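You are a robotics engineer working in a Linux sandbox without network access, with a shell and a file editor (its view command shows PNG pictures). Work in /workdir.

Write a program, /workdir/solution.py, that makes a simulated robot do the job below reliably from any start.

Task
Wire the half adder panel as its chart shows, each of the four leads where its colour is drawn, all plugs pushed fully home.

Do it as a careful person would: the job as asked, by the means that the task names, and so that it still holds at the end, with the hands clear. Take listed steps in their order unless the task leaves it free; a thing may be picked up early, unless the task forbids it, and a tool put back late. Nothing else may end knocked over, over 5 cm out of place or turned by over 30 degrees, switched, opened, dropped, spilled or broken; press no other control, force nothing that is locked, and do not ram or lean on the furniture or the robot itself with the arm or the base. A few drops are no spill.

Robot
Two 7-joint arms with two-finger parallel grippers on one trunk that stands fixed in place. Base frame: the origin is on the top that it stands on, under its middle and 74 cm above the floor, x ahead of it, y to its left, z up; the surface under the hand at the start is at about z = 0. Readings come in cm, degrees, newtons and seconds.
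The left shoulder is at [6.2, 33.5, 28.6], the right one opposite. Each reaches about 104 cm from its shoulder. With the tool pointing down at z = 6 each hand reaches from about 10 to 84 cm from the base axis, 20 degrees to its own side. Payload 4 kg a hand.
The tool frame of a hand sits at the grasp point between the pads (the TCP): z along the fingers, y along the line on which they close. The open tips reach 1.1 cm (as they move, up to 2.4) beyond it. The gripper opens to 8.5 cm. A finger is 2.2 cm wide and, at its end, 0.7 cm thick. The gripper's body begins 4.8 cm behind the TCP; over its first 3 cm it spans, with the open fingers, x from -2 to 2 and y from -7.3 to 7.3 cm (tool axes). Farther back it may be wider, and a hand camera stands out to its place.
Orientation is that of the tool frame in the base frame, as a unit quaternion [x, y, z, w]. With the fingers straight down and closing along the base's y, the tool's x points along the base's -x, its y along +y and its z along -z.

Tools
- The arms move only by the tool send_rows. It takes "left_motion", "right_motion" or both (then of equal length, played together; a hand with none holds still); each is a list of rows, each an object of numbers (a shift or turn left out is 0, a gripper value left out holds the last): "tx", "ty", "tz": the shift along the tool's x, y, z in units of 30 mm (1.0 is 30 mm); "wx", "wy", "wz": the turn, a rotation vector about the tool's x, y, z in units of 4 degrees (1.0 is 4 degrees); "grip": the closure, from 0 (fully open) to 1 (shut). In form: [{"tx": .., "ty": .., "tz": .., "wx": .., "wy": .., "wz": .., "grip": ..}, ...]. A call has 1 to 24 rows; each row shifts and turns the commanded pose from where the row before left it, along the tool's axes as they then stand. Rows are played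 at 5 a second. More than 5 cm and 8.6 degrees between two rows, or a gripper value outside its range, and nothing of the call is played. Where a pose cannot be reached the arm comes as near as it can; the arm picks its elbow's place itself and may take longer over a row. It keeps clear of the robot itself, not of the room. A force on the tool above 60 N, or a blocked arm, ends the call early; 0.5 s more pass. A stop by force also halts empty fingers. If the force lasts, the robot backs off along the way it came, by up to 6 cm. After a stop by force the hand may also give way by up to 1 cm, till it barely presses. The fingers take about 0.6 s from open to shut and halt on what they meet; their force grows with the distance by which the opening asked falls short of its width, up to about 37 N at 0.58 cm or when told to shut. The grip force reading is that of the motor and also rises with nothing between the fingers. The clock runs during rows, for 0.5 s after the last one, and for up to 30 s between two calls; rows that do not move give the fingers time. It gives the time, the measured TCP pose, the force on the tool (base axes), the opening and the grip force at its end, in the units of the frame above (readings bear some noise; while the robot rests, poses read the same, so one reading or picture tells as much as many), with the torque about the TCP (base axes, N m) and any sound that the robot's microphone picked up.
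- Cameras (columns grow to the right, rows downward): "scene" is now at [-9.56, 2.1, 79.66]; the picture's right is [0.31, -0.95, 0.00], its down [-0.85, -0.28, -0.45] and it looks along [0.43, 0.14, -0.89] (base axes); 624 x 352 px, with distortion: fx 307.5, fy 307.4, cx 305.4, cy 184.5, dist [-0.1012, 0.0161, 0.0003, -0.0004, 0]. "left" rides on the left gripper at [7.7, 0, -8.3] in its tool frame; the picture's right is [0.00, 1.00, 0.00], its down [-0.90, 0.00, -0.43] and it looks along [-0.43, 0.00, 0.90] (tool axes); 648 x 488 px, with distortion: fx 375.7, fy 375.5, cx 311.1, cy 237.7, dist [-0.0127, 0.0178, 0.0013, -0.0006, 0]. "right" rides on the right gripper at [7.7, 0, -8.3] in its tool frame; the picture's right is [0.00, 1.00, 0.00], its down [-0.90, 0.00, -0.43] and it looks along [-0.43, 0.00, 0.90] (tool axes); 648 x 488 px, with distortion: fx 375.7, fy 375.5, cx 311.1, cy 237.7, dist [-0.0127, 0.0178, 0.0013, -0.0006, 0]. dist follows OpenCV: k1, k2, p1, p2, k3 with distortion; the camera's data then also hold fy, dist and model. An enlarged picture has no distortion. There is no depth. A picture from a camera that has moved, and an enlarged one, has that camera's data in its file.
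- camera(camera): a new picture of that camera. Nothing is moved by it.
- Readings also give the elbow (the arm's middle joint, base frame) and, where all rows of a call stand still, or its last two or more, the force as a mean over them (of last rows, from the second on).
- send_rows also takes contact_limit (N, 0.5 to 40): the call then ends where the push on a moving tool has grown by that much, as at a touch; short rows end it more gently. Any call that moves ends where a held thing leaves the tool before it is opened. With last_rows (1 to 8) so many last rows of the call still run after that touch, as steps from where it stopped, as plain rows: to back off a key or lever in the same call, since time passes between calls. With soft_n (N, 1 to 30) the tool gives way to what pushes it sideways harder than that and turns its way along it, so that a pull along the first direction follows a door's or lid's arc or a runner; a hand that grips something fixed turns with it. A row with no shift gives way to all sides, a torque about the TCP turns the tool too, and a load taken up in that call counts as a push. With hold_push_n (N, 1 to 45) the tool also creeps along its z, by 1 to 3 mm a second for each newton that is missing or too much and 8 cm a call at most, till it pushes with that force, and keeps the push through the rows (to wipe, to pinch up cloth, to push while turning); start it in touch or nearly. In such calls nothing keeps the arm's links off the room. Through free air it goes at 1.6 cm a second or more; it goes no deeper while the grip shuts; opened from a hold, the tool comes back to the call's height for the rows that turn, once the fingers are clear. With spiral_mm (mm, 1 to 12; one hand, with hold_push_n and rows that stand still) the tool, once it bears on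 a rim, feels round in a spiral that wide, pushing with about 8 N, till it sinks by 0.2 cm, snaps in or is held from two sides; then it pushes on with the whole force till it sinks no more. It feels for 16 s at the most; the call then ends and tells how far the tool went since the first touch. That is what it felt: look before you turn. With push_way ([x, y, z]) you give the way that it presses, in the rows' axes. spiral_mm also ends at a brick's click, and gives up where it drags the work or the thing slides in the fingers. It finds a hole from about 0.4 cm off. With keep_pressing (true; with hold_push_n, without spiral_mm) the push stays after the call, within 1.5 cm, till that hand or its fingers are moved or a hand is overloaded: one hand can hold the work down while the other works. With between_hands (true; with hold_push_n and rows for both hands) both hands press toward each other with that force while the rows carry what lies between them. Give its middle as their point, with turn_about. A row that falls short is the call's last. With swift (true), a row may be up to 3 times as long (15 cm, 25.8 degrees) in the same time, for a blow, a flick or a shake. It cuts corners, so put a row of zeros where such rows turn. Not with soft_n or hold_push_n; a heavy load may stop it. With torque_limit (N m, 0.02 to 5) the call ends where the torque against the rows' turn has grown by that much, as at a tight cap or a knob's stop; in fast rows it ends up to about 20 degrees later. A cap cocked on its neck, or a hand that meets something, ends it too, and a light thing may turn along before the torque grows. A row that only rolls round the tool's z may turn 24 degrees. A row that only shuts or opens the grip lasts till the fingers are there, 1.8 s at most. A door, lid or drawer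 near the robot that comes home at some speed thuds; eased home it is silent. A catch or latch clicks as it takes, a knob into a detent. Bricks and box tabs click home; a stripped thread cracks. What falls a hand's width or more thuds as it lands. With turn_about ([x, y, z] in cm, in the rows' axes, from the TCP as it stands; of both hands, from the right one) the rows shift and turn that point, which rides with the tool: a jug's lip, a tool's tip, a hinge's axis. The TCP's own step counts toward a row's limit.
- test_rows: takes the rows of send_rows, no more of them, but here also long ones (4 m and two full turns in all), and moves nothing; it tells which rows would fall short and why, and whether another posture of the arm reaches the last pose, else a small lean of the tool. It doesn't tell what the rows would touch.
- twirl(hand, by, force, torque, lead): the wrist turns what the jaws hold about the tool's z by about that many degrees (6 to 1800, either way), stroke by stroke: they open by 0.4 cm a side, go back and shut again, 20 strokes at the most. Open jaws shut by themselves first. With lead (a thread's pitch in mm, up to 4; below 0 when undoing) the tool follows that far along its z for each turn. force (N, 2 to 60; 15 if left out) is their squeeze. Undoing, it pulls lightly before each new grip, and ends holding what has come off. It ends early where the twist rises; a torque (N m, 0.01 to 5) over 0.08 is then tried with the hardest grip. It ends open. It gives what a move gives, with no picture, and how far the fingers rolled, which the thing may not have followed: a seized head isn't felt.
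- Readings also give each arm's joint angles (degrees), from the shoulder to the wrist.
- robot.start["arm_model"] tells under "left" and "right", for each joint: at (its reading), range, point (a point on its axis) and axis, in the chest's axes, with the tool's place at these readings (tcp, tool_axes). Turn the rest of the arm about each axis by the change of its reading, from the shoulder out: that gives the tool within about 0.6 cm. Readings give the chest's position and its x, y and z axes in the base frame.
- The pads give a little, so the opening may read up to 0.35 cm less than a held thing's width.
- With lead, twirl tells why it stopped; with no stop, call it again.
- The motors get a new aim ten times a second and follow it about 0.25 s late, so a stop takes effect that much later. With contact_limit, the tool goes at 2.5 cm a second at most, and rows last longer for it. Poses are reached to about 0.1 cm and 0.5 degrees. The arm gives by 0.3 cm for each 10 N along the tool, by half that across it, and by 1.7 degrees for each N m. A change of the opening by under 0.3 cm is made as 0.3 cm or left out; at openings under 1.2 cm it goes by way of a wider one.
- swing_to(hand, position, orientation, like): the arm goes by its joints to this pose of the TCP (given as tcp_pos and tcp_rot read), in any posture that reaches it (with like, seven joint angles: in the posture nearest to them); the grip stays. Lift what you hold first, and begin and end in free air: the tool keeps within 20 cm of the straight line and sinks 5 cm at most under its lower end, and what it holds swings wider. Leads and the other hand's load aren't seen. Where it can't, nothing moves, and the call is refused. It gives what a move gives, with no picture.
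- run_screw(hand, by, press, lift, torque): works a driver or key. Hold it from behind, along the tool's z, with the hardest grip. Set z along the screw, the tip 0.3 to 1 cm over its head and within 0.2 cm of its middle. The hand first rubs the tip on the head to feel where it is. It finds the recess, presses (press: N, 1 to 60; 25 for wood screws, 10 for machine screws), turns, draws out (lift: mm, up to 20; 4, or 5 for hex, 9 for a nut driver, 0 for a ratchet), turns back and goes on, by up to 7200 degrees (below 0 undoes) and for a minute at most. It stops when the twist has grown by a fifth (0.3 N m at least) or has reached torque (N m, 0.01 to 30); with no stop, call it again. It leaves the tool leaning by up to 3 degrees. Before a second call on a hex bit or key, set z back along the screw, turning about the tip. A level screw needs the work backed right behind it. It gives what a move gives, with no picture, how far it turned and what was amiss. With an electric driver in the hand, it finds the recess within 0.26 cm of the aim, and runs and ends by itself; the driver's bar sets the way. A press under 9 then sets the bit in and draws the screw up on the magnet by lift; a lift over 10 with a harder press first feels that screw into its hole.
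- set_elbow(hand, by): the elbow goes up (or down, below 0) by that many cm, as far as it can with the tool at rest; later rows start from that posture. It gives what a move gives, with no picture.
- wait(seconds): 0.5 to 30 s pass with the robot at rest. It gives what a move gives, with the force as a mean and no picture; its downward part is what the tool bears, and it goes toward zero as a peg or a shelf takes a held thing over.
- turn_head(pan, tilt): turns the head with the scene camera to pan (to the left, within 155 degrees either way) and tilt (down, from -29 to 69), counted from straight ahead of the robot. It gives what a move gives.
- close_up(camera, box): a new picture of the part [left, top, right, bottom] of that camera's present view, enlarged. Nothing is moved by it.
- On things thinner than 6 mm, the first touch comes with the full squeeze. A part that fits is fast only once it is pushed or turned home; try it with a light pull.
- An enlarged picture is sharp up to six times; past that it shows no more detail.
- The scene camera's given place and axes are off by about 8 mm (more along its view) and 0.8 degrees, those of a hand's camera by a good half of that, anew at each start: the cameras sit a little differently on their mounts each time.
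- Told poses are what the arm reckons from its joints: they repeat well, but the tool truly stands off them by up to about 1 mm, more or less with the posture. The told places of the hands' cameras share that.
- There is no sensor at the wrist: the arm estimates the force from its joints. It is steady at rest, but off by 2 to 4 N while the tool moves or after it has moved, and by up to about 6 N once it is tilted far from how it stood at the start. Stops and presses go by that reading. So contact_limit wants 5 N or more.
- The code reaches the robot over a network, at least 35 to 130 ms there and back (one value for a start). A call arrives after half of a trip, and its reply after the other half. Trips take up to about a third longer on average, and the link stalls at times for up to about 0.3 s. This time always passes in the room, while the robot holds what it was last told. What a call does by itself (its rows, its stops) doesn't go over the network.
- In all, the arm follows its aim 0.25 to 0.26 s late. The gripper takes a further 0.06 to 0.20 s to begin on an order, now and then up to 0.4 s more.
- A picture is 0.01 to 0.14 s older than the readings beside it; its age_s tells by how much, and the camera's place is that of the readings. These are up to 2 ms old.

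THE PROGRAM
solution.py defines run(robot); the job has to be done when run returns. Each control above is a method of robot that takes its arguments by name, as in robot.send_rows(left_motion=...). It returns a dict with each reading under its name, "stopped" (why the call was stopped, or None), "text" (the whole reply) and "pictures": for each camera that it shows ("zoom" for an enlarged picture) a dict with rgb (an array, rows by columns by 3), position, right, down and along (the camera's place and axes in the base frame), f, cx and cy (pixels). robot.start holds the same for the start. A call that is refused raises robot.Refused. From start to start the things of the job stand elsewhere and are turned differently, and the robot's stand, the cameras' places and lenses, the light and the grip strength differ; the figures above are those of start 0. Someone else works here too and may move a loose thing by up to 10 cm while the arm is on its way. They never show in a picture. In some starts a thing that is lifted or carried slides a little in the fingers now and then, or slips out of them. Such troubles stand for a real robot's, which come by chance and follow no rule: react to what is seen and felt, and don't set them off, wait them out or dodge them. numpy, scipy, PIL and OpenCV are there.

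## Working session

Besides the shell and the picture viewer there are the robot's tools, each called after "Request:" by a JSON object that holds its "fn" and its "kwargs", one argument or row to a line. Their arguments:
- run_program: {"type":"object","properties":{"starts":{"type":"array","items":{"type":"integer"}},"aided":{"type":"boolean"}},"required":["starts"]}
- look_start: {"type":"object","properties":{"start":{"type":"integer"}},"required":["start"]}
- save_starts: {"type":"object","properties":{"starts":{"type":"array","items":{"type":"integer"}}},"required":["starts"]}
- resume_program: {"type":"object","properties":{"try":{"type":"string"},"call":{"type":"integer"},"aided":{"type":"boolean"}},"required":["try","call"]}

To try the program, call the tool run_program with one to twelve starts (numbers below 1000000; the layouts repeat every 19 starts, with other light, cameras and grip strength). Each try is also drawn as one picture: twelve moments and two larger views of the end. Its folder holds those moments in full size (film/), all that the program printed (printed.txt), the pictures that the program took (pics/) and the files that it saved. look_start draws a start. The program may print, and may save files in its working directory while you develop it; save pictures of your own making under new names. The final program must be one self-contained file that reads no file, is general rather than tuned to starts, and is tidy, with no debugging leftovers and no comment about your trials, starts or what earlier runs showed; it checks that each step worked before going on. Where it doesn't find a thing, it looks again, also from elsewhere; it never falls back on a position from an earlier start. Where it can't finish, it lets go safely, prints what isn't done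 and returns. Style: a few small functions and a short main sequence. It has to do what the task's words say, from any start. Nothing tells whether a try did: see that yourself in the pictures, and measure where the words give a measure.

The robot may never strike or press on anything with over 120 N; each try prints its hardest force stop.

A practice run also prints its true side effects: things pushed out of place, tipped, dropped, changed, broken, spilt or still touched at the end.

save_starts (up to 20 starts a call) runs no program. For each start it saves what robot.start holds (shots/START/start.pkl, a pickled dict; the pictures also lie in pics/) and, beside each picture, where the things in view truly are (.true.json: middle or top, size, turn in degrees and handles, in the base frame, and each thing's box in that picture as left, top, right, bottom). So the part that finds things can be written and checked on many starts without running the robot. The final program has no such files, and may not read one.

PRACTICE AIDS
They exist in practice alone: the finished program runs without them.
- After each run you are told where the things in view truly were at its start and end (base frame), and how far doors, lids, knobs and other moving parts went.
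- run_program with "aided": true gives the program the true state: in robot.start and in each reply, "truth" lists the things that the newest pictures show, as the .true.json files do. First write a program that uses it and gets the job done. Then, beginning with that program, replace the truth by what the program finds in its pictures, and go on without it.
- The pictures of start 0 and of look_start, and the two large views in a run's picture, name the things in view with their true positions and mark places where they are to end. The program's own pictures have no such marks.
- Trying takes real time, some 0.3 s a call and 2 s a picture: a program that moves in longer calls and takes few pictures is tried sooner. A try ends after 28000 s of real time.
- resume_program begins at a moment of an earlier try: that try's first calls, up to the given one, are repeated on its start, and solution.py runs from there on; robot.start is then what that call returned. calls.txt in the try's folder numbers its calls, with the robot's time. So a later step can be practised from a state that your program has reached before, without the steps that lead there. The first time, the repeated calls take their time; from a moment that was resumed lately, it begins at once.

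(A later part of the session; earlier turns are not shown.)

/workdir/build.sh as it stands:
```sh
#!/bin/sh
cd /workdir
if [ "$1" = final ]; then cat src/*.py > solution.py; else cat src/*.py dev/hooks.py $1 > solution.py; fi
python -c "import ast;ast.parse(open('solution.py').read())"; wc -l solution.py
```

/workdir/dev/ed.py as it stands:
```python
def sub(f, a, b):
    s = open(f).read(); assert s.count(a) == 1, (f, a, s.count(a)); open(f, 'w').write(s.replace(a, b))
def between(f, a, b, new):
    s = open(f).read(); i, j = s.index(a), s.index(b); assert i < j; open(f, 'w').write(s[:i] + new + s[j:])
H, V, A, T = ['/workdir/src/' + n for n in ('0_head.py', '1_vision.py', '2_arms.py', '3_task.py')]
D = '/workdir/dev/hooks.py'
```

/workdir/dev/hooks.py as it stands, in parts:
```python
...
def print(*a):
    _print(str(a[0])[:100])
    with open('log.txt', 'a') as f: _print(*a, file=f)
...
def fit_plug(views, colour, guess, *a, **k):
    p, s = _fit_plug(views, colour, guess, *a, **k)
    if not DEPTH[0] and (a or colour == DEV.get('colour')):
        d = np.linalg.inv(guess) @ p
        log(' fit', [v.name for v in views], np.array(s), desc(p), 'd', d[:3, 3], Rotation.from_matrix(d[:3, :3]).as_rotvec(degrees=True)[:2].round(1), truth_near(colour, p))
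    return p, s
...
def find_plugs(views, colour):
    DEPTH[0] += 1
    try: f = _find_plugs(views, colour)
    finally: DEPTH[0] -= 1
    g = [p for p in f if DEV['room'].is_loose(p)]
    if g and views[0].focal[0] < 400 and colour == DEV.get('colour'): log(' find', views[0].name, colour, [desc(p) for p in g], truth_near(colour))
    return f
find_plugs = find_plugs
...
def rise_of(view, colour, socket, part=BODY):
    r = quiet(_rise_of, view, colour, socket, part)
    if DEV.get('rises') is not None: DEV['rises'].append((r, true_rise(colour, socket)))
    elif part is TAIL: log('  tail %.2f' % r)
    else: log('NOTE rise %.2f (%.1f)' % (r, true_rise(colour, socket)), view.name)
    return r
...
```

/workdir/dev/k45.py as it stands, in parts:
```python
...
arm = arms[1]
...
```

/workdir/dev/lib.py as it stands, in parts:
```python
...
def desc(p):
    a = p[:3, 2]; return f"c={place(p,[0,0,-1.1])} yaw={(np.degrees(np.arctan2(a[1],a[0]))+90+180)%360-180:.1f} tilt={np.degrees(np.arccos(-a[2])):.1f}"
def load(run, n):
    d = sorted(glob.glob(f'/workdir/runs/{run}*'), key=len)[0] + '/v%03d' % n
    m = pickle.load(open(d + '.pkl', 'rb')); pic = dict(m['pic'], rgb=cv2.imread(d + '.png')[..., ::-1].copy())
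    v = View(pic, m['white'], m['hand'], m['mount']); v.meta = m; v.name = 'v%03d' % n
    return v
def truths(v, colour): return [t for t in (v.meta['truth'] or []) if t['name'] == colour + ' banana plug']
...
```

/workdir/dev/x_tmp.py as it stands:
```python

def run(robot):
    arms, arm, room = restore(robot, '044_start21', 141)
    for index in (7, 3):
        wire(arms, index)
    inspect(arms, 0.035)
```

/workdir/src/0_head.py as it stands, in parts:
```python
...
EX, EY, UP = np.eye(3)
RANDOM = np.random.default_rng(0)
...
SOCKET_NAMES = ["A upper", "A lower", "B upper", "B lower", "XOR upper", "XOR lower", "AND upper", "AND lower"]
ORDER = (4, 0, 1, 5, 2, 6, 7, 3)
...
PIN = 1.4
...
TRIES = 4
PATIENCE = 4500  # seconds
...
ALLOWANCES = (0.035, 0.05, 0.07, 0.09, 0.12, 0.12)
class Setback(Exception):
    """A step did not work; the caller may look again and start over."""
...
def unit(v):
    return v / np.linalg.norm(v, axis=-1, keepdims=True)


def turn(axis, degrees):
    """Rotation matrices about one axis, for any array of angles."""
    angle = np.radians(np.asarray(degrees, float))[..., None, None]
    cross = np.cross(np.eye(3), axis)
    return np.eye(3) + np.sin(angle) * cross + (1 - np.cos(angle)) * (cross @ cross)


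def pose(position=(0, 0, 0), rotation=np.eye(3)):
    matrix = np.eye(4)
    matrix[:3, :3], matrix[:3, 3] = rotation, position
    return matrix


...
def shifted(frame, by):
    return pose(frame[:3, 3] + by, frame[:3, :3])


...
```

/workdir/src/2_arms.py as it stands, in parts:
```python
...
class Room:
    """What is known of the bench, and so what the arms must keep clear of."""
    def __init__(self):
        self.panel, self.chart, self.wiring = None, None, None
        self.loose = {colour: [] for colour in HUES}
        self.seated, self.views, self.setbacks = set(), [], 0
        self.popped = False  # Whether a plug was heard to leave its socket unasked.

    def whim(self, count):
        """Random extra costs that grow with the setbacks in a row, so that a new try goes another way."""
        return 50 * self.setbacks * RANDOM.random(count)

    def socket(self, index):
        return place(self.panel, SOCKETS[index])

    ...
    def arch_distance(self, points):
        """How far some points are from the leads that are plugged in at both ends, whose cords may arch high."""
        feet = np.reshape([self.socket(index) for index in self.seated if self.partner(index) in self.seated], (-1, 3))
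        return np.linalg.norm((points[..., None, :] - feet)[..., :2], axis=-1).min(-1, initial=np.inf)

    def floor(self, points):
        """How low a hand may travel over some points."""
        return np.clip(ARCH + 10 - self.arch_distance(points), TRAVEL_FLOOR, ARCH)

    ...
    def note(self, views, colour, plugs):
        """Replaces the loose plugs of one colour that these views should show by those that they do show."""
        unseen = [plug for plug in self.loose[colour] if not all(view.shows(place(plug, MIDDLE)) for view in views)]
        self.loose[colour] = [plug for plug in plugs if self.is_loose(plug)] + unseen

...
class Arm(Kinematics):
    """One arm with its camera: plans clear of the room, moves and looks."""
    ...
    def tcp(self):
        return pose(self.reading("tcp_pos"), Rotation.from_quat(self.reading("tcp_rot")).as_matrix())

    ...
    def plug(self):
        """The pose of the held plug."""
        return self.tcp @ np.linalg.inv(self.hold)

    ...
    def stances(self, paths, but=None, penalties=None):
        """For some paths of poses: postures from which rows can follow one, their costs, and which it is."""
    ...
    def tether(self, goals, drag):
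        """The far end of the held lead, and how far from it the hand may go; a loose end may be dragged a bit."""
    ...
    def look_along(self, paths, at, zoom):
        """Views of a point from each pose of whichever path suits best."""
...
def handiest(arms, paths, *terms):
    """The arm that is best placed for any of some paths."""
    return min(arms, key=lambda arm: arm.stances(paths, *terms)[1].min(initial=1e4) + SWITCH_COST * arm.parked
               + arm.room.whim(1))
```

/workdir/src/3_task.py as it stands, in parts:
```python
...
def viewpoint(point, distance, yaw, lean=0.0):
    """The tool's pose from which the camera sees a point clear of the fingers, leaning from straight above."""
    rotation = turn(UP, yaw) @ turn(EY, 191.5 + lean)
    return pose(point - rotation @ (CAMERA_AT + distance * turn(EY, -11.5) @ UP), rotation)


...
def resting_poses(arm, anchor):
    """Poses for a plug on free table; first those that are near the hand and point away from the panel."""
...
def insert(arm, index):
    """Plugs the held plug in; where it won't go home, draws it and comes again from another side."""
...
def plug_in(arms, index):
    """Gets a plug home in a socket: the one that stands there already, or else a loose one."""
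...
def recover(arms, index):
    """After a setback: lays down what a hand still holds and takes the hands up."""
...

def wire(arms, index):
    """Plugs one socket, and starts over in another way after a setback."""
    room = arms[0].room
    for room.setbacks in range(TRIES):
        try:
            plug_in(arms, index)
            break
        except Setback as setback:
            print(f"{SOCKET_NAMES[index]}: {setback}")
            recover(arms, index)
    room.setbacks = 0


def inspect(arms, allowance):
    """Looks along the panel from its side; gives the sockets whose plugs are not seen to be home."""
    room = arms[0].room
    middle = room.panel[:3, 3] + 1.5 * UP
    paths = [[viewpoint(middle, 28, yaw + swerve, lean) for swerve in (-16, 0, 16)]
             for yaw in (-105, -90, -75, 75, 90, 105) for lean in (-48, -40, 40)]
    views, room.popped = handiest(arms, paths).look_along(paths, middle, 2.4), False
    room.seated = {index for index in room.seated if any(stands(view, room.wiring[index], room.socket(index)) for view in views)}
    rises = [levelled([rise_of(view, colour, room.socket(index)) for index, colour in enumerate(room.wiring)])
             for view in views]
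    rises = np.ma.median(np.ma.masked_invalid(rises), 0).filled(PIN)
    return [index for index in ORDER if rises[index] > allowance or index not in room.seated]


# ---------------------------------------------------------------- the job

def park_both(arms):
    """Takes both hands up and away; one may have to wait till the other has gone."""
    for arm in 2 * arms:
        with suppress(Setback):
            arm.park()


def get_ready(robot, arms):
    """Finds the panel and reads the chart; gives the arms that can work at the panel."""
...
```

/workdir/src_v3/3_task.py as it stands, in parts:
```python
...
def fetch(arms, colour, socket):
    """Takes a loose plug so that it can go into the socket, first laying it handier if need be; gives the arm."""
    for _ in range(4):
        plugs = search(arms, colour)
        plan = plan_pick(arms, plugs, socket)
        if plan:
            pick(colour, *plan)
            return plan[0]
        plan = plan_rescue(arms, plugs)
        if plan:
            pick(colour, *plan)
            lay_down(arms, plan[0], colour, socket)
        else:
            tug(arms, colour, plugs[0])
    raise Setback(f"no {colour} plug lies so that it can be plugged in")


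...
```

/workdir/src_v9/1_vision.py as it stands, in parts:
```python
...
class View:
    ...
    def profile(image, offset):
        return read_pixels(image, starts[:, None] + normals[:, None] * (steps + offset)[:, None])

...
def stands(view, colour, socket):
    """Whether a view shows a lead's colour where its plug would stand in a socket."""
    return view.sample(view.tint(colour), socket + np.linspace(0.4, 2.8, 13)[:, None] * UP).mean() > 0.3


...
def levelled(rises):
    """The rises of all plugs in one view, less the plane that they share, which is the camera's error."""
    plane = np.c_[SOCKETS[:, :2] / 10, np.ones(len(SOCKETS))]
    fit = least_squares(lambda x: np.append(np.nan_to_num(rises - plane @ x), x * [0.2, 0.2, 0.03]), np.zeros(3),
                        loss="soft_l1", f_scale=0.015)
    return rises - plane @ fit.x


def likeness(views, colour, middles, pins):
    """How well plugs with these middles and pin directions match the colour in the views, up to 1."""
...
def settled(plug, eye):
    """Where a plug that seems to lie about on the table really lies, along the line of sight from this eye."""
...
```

```bash
cd /workdir; grep -v "held v\|press" runs/045_start21/log.txt | cut -c1-230
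```

```text
[    0| 906] plug_in ======== green 7 cpu 1
[ 1144| 909]  travel left n 774 i 33 q [39.  6. -3. 96. -0. 77. 34.] tcp [32.4  9.3 32.9]
[ 1151| 915]  find v001 green ['c=[34.76  6.84  0.55] yaw=-44.1 tilt=90.1', 'c=[34.34  8.42  0.6 ] yaw=-42.4 tilt=89.7']  TRUE [34.4, 8.3, 0.6] -41.0 90; [34.8, 6.8, 0.6] -43.0 90
[ 1156| 919]   swing off [47.41  3.98  0.09 97.4  -0.71 77.28 27.8 ] [38.8  4.2 -9.  97.2 -0.2 77.2 27.4]
[ 1156| 919]  travel left n 1006 i 15 q [39.  4. -9. 97. -0. 77. 27.] tcp [29.   7.3 33.4]
[ 1162| 927]  fit ['v004', 'v005', 'v006'] [0.61 0.58 0.65] c=[34.35  8.38  0.62] yaw=-42.5 tilt=84.5 d [-0.09 -0.09  0.22] [ 2.  -5.6]  TRUE [34.4, 8.3, 0.6] -41.0 90
[ 1162| 928]  fit ['v004', 'v005', 'v006'] [0.59 0.5  0.68] c=[34.71  6.86  0.89] yaw=-43.2 tilt=89.8 d [0.61 0.13 0.22] [-3.5  0.3]  TRUE [34.8, 6.8, 0.6] -43.0 90
[ 1162| 930]  plan_pick -> None
[ 1162| 936]  plan_rescue -> ('left', 'c=[34.35  8.36  0.71] yaw=-42.5 tilt=84.5')
[ 1176| 945]  travel left n 383 i 0 q [ 40.  24.  -1. 104.   8.  53.  87.] tcp [39.5  8.  17.1]
[ 1181| 952]  fit ['v007', 'v008'] [0.52 0.59] c=[34.37  8.31  0.69] yaw=-41.8 tilt=84.7 d [-0.01 -0.06  0.03] [0.7 0.2]  TRUE [34.4, 8.3, 0.6] -41.0 90
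[ 1186| 958]  fit ['v007', 'v008', 'v009'] [0.49 0.56 0.44] c=[34.36  8.29  0.73] yaw=-41.7 tilt=84.8 d [ 0.03 -0.02  0.01] [0.1 0.1]  TRUE [34.4, 8.3, 0.6] -41.0 90
[ 1186| 958]  fit ['v009'] [0.55] c=[34.36  8.26  0.7 ] yaw=-41.5 tilt=84.8 d [ 0.   -0.04  0.04] [0.2 0.1]  TRUE [34.4, 8.3, 0.6] -41.0 90
[ 1186| 958]  fit ['v009'] [0.53] c=[34.36  8.25  0.7 ] yaw=-41.3 tilt=84.8 d [ 0.    0.35 -0.  ] [-14.5   0.1]  TRUE [34.4, 8.3, 0.6] -41.0 90
[ 1186| 958]  fit ['v009'] [0.55] c=[34.36  8.26  0.7 ] yaw=-41.8 tilt=84.8 d [ 0.   -0.43 -0.02] [15.  0.]  TRUE [34.4, 8.3, 0.6] -41.0 90
[ 1186| 958]  fit ['v009'] [0.31] c=[34.67  7.89  0.69] yaw=-21.9 tilt=85.0 d [-0.    0.01  0.28] [-10.2  -0. ]  TRUE [34.4, 8.3, 0.6] -41.0 90
[ 1186| 959]  fit ['v009'] [0.13] c=[34.31  8.51  0.71] yaw=-72.5 tilt=85.4 d [-0.    0.03 -0.07] [-0.7 -0. ]  TRUE [34.4, 8.3, 0.6] -41.0 90
[ 1190| 962]   STOP left send_rows stopped in row 9 (left hand): the force on the tool changed by as much as was asked; the commanded pose now lies on the row's line, as far along as th [ 45.1  35.2  -0.1 119.4  12.2  26.2  75.8] 
[ 1209| 993]  grip 1.25 28.5 F [-2.1  0.8  1.2] tcp [34.45  8.38  2.78]
[ 1214|1001] lay_down 
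[ 1218|1011]  travel left n 260 i 0 q [ 36.  28.  -1. 104.   1.  48.  53.] tcp [40.5  7.5 13.8]
[ 1224|1026]   STOP left send_rows stopped in row 4 (left hand): the force on the tool changed by as much as was asked; the commanded pose now lies on the row's line, as far along as th [ 35.4  39.8  -1.3 109.7   1.6  30.5  52.2] 
[ 1224|1026]  release c=[40.48  7.18  0.82] yaw=0.2 tilt=90.1 F [-0.2 -1.1  5.1]
[ 1233|1033]  withdrawn F [ 0.2  0.  -0.5]
[ 1236|1037]  travel left n 774 i 30 q [38.  6. -2. 96. -1. 77. 49.] tcp [32.5  9.3 32.9]
[ 1243|1047]  find v010 green ['c=[40.44  9.32  0.6 ] yaw=-2.3 tilt=90.1', 'c=[37.64  8.15  0.61] yaw=-27.3 tilt=90.0']  TRUE [40.5, 9.3, 0.6] -1.0 89; [37.6, 8.1, 0.6] -27.0 90
[ 1248|1052]  travel left n 1109 i 15 q [34.  7. -4. 94. -1. 78. 37.] tcp [34.4 10.  33.4]
[ 1254|1061]  fit ['v013', 'v014', 'v015'] [0.82 0.82 0.91] c=[40.45  9.4   0.72] yaw=-0.8 tilt=88.1 d [ 0.08  0.21 -0.13] [-2.6 -1.9]  TRUE [40.5, 9.3, 0.6] -1.0 89
[ 1254|1061]  fit ['v013', 'v014', 'v015'] [0.87 0.74 0.88] c=[37.59  8.2   0.71] yaw=-27.4 tilt=89.5 d [0.11 0.   0.14] [-0.5 -0.3]  TRUE [37.6, 8.1, 0.6] -27.0 90
[ 1254|1063]  plan_pick -> None
[ 1254|1070]  plan_rescue -> ('left', 'c=[37.59  8.22  0.61] yaw=-27.4 tilt=90.0')
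[ 1267|1079]  travel left n 1534 i 48 q [54. 34. -1. 92. 29. 71. 49.] tcp [41.5  6.9 18.2]
[ 1273|1086]  fit ['v016', 'v017'] [0.65 0.83] c=[37.58  8.17  0.69] yaw=-27.1 tilt=90.3 d [ 0.08 -0.02  0.05] [0.4 0.3]  TRUE [37.6, 8.1, 0.6] -27.0 90
[ 1278|1091]  fit ['v016', 'v017', 'v018'] [0.6  0.84 0.84] c=[37.59  8.19  0.64] yaw=-27.2 tilt=89.9 d [0.02 0.   0.04] [-0.2 -0.1]  TRUE [37.6, 8.1, 0.6] -27.0 90
[ 1282|1096]  grip 1.25 29.4 F [-1.9  0.8  5.8] tcp [37.21  7.48  2.9 ]
[ 1287|1105] lay_down 
[ 1299|1129]  travel left n 199 i 1 q [ 65.  33.  -1. 105.  28.  64.  36.] tcp [31.6  6.3 13.9]
[ 1304|1139]  release c=[32.    7.12  0.6 ] yaw=-30.2 tilt=90.1 F [-0.5  2.3  3.5]
[ 1313|1148]  withdrawn F [-0.8 -0.4 -0.3]
[ 1317|1153]  travel left n 774 i 33 q [42.  6.  1. 97. -1. 76. 34.] tcp [32.4  9.3 32.9]
[ 1324|1163]  find v019 green ['c=[40.38  6.2   0.6 ] yaw=27.2 tilt=89.9', 'c=[31.98  7.03  0.59] yaw=-28.4 tilt=90.1', 'c=[36.93 15.16  1.4 ] yaw=126.5 tilt=13.3']  TRUE [40.2, 6.2, 0.8] 19.0 78; [31.9, 6.9, 0.8] -30.0 83
[ 1329|1168]  travel left n 1108 i 15 q [38. 10. -4. 91. -0. 78. 33.] tcp [34.2  6.8 33.5]
[ 1335|1177]  fit ['v022', 'v023', 'v024'] [0.87 0.82 0.88] c=[40.15  6.26  1.02] yaw=30.4 tilt=87.1 d [ 0.37  0.17 -0.06] [-2.1 -2.9]  TRUE [40.2, 6.2, 0.8] 19.0 78
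[ 1335|1177]  fit ['v022', 'v023', 'v024'] [0.84 0.89 0.85] c=[31.81  6.95  0.79] yaw=-29.3 tilt=83.2 d [-0.1   0.21 -0.22] [-3.3 -7.6]  TRUE [31.9, 6.9, 0.8] -30.0 83
[ 1339|1180]  travel left n 919 i 30 q [34. 13. -4. 86.  0. 80. 52.] tcp [38.1  7.6 33.4]
[ 1346|1190]  fit ['v025', 'v026', 'v027'] [0.91 0.84 0.9 ] c=[40.17  6.33  0.75] yaw=30.5 tilt=78.3 d [-0.07 -0.02 -0.02] [  1.4 -11.6]  TRUE [40.2, 6.2, 0.8] 19.0 78
[ 1346|1190]  fit ['v025', 'v026', 'v027'] [0.74 0.89 0.79] c=[31.83  6.96  0.77] yaw=-29.0 tilt=88.8 d [ 0.15 -0.14  0.19] [1.5 0.1]  TRUE [31.9, 6.9, 0.8] -30.0 83
[ 1350|1195]  travel left n 1069 i 15 q [ 30.  -1.  -4. 101.  -1.  80.  41.] tcp [30.8 15.2 34.6]
[ 1358|1204]  fit ['v028', 'v029', 'v030'] [0.54 0.68 0.39] c=[31.8   6.95  0.66] yaw=-29.5 tilt=81.3 d [-0.07 -0.25  0.12] [ 3.4 -8.3]  TRUE [31.9, 6.9, 0.8] -30.0 83
[ 1358|1206]  plan_pick -> ('left', 'c=[31.8   6.95  0.76] yaw=-29.5 tilt=81.3')
[ 1367|1212]  travel left n 50 i 0 q [  7.  33.  -3. 110. -39.  58. 137.] tcp [38.3 10.4 14.1]
[ 1372|1218]  fit ['v031', 'v032'] [0.82 0.9 ] c=[31.85  6.92  0.8 ] yaw=-29.6 tilt=81.5 d [ 0.04 -0.06 -0.  ] [-0.1  0.2]  TRUE [31.9, 6.9, 0.8] -30.0 83
[ 1377|1225]  fit ['v031', 'v032', 'v033'] [0.8  0.91 0.89] c=[31.86  6.92  0.81] yaw=-29.5 tilt=81.6 d [ 0.06 -0.01 -0.01] [0.1 0.1]  TRUE [31.9, 6.9, 0.8] -30.0 83
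[ 1382|1230]  grip 1.25 28.5 F [-1.8 -0.6  1.5] tcp [32.72  8.37  2.89]
[ 1386|1242]  plan_pick -> ('right', 'c=[40.17  6.32  0.81] yaw=30.5 tilt=78.3')
[ 1398|1269]  travel left n 101 i 17 q [ 64.  22.  -0. 120.  28.  77.  24.] tcp [26.6 22.1 21. ]
[ 1409|1296]  sight_socket -> [27.05 23.89  3.39]
[ 1411|1302] sweep NOTE
[ 1435|1355]  entered True [-0.   -0.1  -0.64] F [4.  1.9 3.5]
[ 1441|1365]   TEXT heard: snap snap
[ 1455|1386]  eased n 2 F [-0.4  0.2  2.6] tcp [26.63 22.07  6.46]
[ 1457|1390] NOTE rise 0.04 (0.0) v040
[ 1457|1390]   tail 0.02
[ 1457|1390]  release c=[27.15 23.78  4.31] yaw=-23.4 tilt=2.9 F [ 0.1 -1.5  2.3]
[ 1466|1396]  withdrawn F [0.6 1.9 2. ]
[ 1466|1396] plug_in ======== green 3 cpu 62
[ 1470|1401]  travel left n 774 i 33 q [42.  6.  1. 97. -1. 77. 34.] tcp [32.4  9.3 32.9]
[ 1476|1410]  find v041 green ['c=[34.9  11.18  1.13] yaw=-0.7 tilt=88.4', 'c=[34.92 15.04  1.65] yaw=147.5 tilt=15.6']  TRUE [34.9, 11.2, 1.3] 37.0 60; [27.1, 23.8, 4.5] -15.0 1
[ 1481|1414]  travel left n 1027 i 15 q [ 39.  -0.  -3. 101.  -1.  78.  34.] tcp [28.9 11.8 34. ]
[ 1488|1422]  fit ['v044', 'v045', 'v046'] [0.82 0.89 0.85] c=[34.83 11.3   1.38] yaw=4.0 tilt=60.8 d [ 0.21 -0.01 -0.3 ] [ -0.4 -25.4]  TRUE [34.9, 11.2, 1.3] 37.0 60
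[ 1488|1425]  plan_pick -> ('left', 'c=[34.84 11.32  1.27] yaw=4.0 tilt=60.8')
[ 1495|1429]  travel left n 81 i 0 q [ 18.  17.  -1. 119. -15.  41.  78.] tcp [38.5 16.2 16.1]
[ 1501|1434]  fit ['v047', 'v048'] [0.88 0.7 ] c=[34.85 11.26  1.35] yaw=4.0 tilt=60.7 d [0.1  0.   0.01] [-0.  -0.1]  TRUE [34.9, 11.2, 1.3] 37.0 60
[ 1506|1438]  fit ['v047', 'v048', 'v049'] [0.66 0.87 0.87] c=[34.87 11.28  1.31] yaw=4.0 tilt=60.2 d [ 0.02 -0.02 -0.02] [-0.  -0.5]  TRUE [34.9, 11.2, 1.3] 37.0 60
[ 1510|1442]  grip 1.29 28.9 F [-1.8 -1.3  1.9] tcp [34.89 11.82  3.88]
[ 1521|1466]  travel left n 23 i 17 q [ 59.  20.  -2. 131.  35.  73.  20.] tcp [26.5 30.4 21. ]
[ 1531|1485]  sight_socket -> [27.08 32.28  3.39]
[ 1534|1492] sweep NOTE
[ 1556|1555]  entered True [ 0.01  0.03 -0.61] F [-2.6  0.7  5.7]
[ 1562|1572]   TEXT heard: snap snap
[ 1576|1615]  eased n 2 F [-1.2  1.8  0.5] tcp [26.63 30.42  6.23]
[ 1578|1623] NOTE rise -0.01 (0.0) v056
[ 1578|1624]   tail 0.02
[ 1578|1624]  release c=[27.03 32.26  4.51] yaw=172.1 tilt=1.2 F [1.  1.5 4.2]
[ 1587|1639]  withdrawn F [ 1.1 -0.3  1. ]
[ 1587|1639] inspect
[ 1589|1641]  travel left n 251 i 12 q [ 58.  20.  -2. 114.  27.  75.  32.] tcp [29.8 18.8 21.6]
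[ 1596|1655]  rises v059 
 [[-0.01  0.34  0.01  0.02 -0.06 -0.06 -0.04  0.  ]
 [-0.   -0.01  0.04  0.01 -0.04 -0.05  0.01  0.02]
 [-0.09 -0.04 -0.06 -0.12 -0.1  -0.08 -0.02  0.02]] 
  lev [ 0.01  0.04 -0.01 -0.03 -0.   -0.02  0.01  0.03] 
  true [0. 0. 0. 0. 0. 0. 0. 0.]
[ 1596|1655] NOTE undone [1] true [0. 0. 0. 0. 0. 0. 0. 0.]
```

```bash
cd /workdir; grep -l "Stopped:\|Traceback" runs/0[234]*/printed.txt runs/0[234]*/log.txt 2>/dev/null | head; python - <<'EOF'
import sys; sys.path.insert(0,'dev')
from ed import *
between(T, 'def wire(arms, index):', '# ---------------------------------------------------------------- the job', '''def wire(arms, index):
    """Plugs one socket, and starts over in another way after a setback or a fit that breaks down."""
    for arms[0].room.setbacks in range(TRIES):
        try:
            plug_in(arms, index)
            return
        except (Setback, ValueError) as setback:
            print(f"{SOCKET_NAMES[index]}: {setback}")
            recover(arms, index)


def side_views(arms):
    """Three views along the panel from one of its sides."""
    room = arms[0].room
    middle = room.panel[:3, 3] + 1.5 * UP
    paths = [[viewpoint(middle, 28, yaw + swerve, lean) for swerve in (-16, 0, 16)]
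             for yaw in (-105, -90, -75, 75, 90, 105) for lean in (-48, -40, 40)]
    for room.setbacks in range(TRIES):
        with suppress(Setback):
            return handiest(arms, paths).look_along(paths, middle, 2.4)
    raise Setback("no hand could get a view of the panel")


def inspect(arms, allowance):
    """Looks at all eight sockets; gives those whose plugs are not seen to be home."""
    room, views = arms[0].room, side_views(arms)
    room.popped = False
    room.seated = {index for index in room.seated
                   if any(stands(view, room.wiring[index], room.socket(index)) for view in views)}
    rises = [levelled([rise_of(view, colour, room.socket(index)) for index, colour in enumerate(room.wiring)])
             for view in views]
    rises = np.ma.median(np.ma.masked_invalid(rises), 0).filled(PIN)
    return [index for index in ORDER if rises[index] > allowance or index not in room.seated]


''')
s = open(T).read()
s = s[:s.index('def run(robot):')] + '''def wire_panel(arms):
    """Plugs the sockets that are not done and inspects the panel, round after round."""
    room, readings = arms[0].room, arms[0].readings
    for allowance in ALLOWANCES:
        for index in room.undone:
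            wire(arms, index)
            if room.popped or readings["clock"] > PATIENCE:
                break
        room.undone = inspect(arms, allowance)
        if not room.undone or readings["clock"] > PATIENCE:
            return


def run(robot):
    readings, room = dict(robot.start), Room()
    arms = [Arm(robot, side, readings, room) for side in ("left", "right")]
    arms[0].other, arms[1].other = arms[1], arms[0]
    try:
        wire_panel(get_ready(robot, arms))
    except Setback as setback:
        print(f"Stopped: {setback}")
    if room.panel is not None:
        park_both(arms)
    names = ", ".join(SOCKET_NAMES[index] for index in room.undone)
    print(f"Not seen to be home: {names}" if names else "All eight plugs are home.")
'''
open(T, 'w').write(s)
sub(A, 'self.seated, self.views, self.setbacks = set(), [], 0', 'self.seated, self.undone = set(), ORDER\n        self.views, self.setbacks = [], 0')
EOF
./build.sh final; awk 'length>120 {print FILENAME": "FNR": "$0}' src/*.py
```

```text
runs/023_start32/printed.txt
runs/023_start32/log.txt
1470 solution.py
src/0_head.py: 52:                      [(-20, -99, -50), (99, -37, 7.5)], [(-20, -99, -50), (99, -48, 14)], [(19, -99, -50), (99, -38, 28)]])
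src/0_head.py: 65:              + [(joint, 0, side * offset, r) for joint, offset, r in ((3, 3.3, 6.2), (5, 4.2, 4.6)) for side in (1, -1)])
src/1_vision.py: 181:     drop = (profile(contrast, -1) - profile(contrast, 1)) * np.clip(profile(tint, -gap) - profile(tint, gap) - 0.4, 0, 0.3)
src/1_vision.py: 274:     own, any_lead = (cv2.morphologyEx((tint > 0.5).astype(np.uint8), cv2.MORPH_CLOSE, np.ones((2 * int(gap * scale) + 3,) * 2))
src/1_vision.py: 296:             scores = likeness(views, colour, *tried) - 0.04 * np.abs(tried[1][:, 2]) - 0.015 * np.abs(tried[0][:, 2] - 0.6)
src/1_vision.py: 298:             tried = (middle + RANDOM.normal(0, spread, middle.shape), unit(pin + RANDOM.normal(0, spread / 2, pin.shape)))
src/2_arms.py: 245:         """For postures on a journey: the least of the arm's gaps and the cord's slack, and the height over the floor."""
src/2_arms.py: 248:         return np.minimum(gaps, tether[1] - np.linalg.norm(tcps - tether[0], axis=1)), tcps[:, 2] - self.room.floor(tcps)
src/2_arms.py: 340:             goals, costs, indices = self.stances([[pose(spot, turn(EY, 125) @ turn(UP, roll))] for roll in range(0, 360, 30)])
src/3_task.py: 69:         arms[0].room.note(views, colour, [settled(plug, views[0].eye) for plug, shares in fits if np.median(shares) > 0.4])
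src/3_task.py: 188:     """Lowers the open fingers round a plug. If they land on a neighbour, they come from the pin's end and shove it back."""
src/3_task.py: 192:     run_up = [shifted(target, along * ahead + up * UP) for along, up in ((0, 2.5), (5.5, 2.5), (5.5, 0), (-1.8, 0), (0, 0))]
src/3_task.py: 230:     plugs.sort(key=lambda plug: np.linalg.norm(plug[:2, 3] - arm.tcp[:2, 3]) - 20 * unit(plug[:3, 3] - middle) @ plug[:3, 2]
src/3_task.py: 271:     spots = [(plug, bare) for plug, bare in resting_poses(arm, socket) if unit(plug[:2, 3] - socket[:2]) @ plug[:2, 2] > 0.9]
src/3_task.py: 273:         clear = [(plug, bare) for plug, bare in spots if room.arch_distance(np.linspace(socket, plug[:3, 3], 9)[3:]).min() > berth]
src/3_task.py: 312:     """Takes a loose plug so that it can go into the socket, first getting it to lie handier if need be; gives the arm."""
```

```bash
cd /workdir; python - <<'EOF'
import sys; sys.path.insert(0,'dev')
from ed import *
sub(T, '''    for arms[0].room.setbacks in range(TRIES):
        try:''', '''    room = arms[0].room
    for room.setbacks in range(TRIES):
        try:''')
sub(H, '[(-20, -99, -50), (99, -48, 14)], [(19, -99, -50), (99, -38, 28)]])', '[(-20, -99, -50), (99, -48, 14)],\n                     [(19, -99, -50), (99, -38, 28)]])')
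sub(H, '((3, 3.3, 6.2), (5, 4.2, 4.6)) for side in (1, -1)])', '((3, 3.3, 6.2), (5, 4.2, 4.6))\n                for side in (1, -1)])')
sub(V, '''    drop = (profile(contrast, -1) - profile(contrast, 1)) * np.clip(profile(tint, -gap) - profile(tint, gap) - 0.4, 0, 0.3)
''', '''    drop = profile(contrast, -1) - profile(contrast, 1)
    drop *= np.clip(profile(tint, -gap) - profile(tint, gap) - 0.4, 0, 0.3)
''')
sub(V, '''    own, any_lead = (cv2.morphologyEx((tint > 0.5).astype(np.uint8), cv2.MORPH_CLOSE, np.ones((2 * int(gap * scale) + 3,) * 2))
''', '''    own, any_lead = (cv2.morphologyEx(np.uint8(tint > 0.5), cv2.MORPH_CLOSE, np.ones((2 * int(gap * scale) + 3,) * 2))
''')
sub(V, '''            scores = likeness(views, colour, *tried) - 0.04 * np.abs(tried[1][:, 2]) - 0.015 * np.abs(tried[0][:, 2] - 0.6)
''', '''            unusual = 0.04 * np.abs(tried[1][:, 2]) + 0.015 * np.abs(tried[0][:, 2] - 0.6)
            scores = likeness(views, colour, *tried) - unusual
''')
sub(V, '''            tried = (middle + RANDOM.normal(0, spread, middle.shape), unit(pin + RANDOM.normal(0, spread / 2, pin.shape)))
''', '''            tried = RANDOM.normal(middle, spread), unit(RANDOM.normal(pin, spread / 2))
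''')
sub(A, '''"""For postures on a journey: the least of the arm's gaps and the cord's slack, and the height over the floor."""''',
       '''"""For some postures: the least of the arm's gaps and the cord's slack, and the height over the floor."""''')
sub(A, '''        return np.minimum(gaps, tether[1] - np.linalg.norm(tcps - tether[0], axis=1)), tcps[:, 2] - self.room.floor(tcps)
''', '''        slack = tether[1] - np.linalg.norm(tcps - tether[0], axis=1)
        return np.minimum(gaps, slack), tcps[:, 2] - self.room.floor(tcps)
''')
sub(A, '''            goals, costs, indices = self.stances([[pose(spot, turn(EY, 125) @ turn(UP, roll))] for roll in range(0, 360, 30)])
''', '''            paths = [[pose(spot, turn(EY, 125) @ turn(UP, roll))] for roll in range(0, 360, 30)]
            goals, costs, indices = self.stances(paths)
''')
sub(T, '''        arms[0].room.note(views, colour, [settled(plug, views[0].eye) for plug, shares in fits if np.median(shares) > 0.4])
''', '''        plugs = [settled(plug, views[0].eye) for plug, shares in fits if np.median(shares) > 0.4]
        arms[0].room.note(views, colour, plugs)
''')
sub(T, '''"""Lowers the open fingers round a plug. If they land on a neighbour, they come from the pin's end and shove it back."""''',
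       '''"""Lowers the open fingers round a plug; if they land on a neighbour, they shove that back from the pin's end."""''')
sub(T, '''    run_up = [shifted(target, along * ahead + up * UP) for along, up in ((0, 2.5), (5.5, 2.5), (5.5, 0), (-1.8, 0), (0, 0))]
''', '''    run_up = [shifted(target, along * ahead + up * UP)
              for along, up in ((0, 2.5), (5.5, 2.5), (5.5, 0), (-1.8, 0), (0, 0))]
''')
sub(T, '''    plugs.sort(key=lambda plug: np.linalg.norm(plug[:2, 3] - arm.tcp[:2, 3]) - 20 * unit(plug[:3, 3] - middle) @ plug[:3, 2]
               + 0.1 * room.whim(1))''', '''    plugs.sort(key=lambda plug: np.linalg.norm(plug[:2, 3] - arm.tcp[:2, 3])
               - 20 * unit(plug[:3, 3] - middle) @ plug[:3, 2] + 0.1 * room.whim(1))''')
sub(T, '''    spots = [(plug, bare) for plug, bare in resting_poses(arm, socket) if unit(plug[:2, 3] - socket[:2]) @ plug[:2, 2] > 0.9]
''', '''    spots = [(plug, bare) for plug, bare in resting_poses(arm, socket)
             if unit(plug[:2, 3] - socket[:2]) @ plug[:2, 2] > 0.9]
''')
sub(T, '''        clear = [(plug, bare) for plug, bare in spots if room.arch_distance(np.linspace(socket, plug[:3, 3], 9)[3:]).min() > berth]
''', '''        clear = [(plug, bare) for plug, bare in spots
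                 if room.arch_distance(np.linspace(socket, plug[:3, 3], 9)[3:]).min() > berth]
''')
sub(T, '''"""Takes a loose plug so that it can go into the socket, first getting it to lie handier if need be; gives the arm."""''',
       '''"""Takes a loose plug so that it can go into the socket, first laying it handier if need be; gives the arm."""''')
EOF
./build.sh final; awk 'length>120 {print FILENAME": "FNR": "$0}' src/*.py; cat > dev/k46.py <<'EOF'
exec(open('/workdir/dev/lib.py').read())
for run, ks, colour in (('045_start21',(1,2,3),'green'),('044_start56',(153,154,155),'green')):
    views=[load(run,k) for k in ks]
    f=find_plugs(views,colour); print([desc(p) for p in f], truths(views[0],colour))
views=[load('045_start21',k) for k in (4,5,6)]
for p in find_plugs(views,'green'):
    q,s=fit_plug(views,'green',p); print(desc(q),s)
EOF
python dev/k46.py | cut -c1-260; python dev/k45.py; cp -r src src_v10
```

```text
1481 solution.py
['c=[34.67  6.85  0.59] yaw=-46.4 tilt=89.2', 'c=[35.46  9.28  0.31] yaw=180.0 tilt=68.3'] [{'name': 'green banana plug', 'centre': [34.4, 8.3, 0.6], 'size': [1.2, 1.2, 5.0], 'yaw': -41.0, 'tilt': 90, 'foot_top_z': [0.0, 1.2]}, {'name': 'green banana plug', 'c
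['c=[20.86  4.31  0.58] yaw=-101.4 tilt=89.5', 'c=[19.81  0.56  0.82] yaw=-114.0 tilt=120.9'] [{'name': 'green banana plug', 'centre': [20.7, 4.2, 0.6], 'size': [1.2, 1.2, 5.0], 'yaw': -102.0, 'tilt': 90, 'foot_top_z': [0.0, 1.2]}, {'name': 'green banana plug'
c=[34.36  8.38  0.64] yaw=-42.5 tilt=83.4 [0.57 0.58 0.65]
c=[34.71  6.86  0.9 ] yaw=-43.2 tilt=89.8 [0.6  0.5  0.68]
travel 0 10.781961964
travel 904 13.770574448
1 [ 55.76  20.61   0.02  92.76 133.5  -76.59 109.78] 0.20536395632357418
['c=[12.5  14.62  0.6 ] yaw=-60.0 tilt=90.0'] 13.874954168
```

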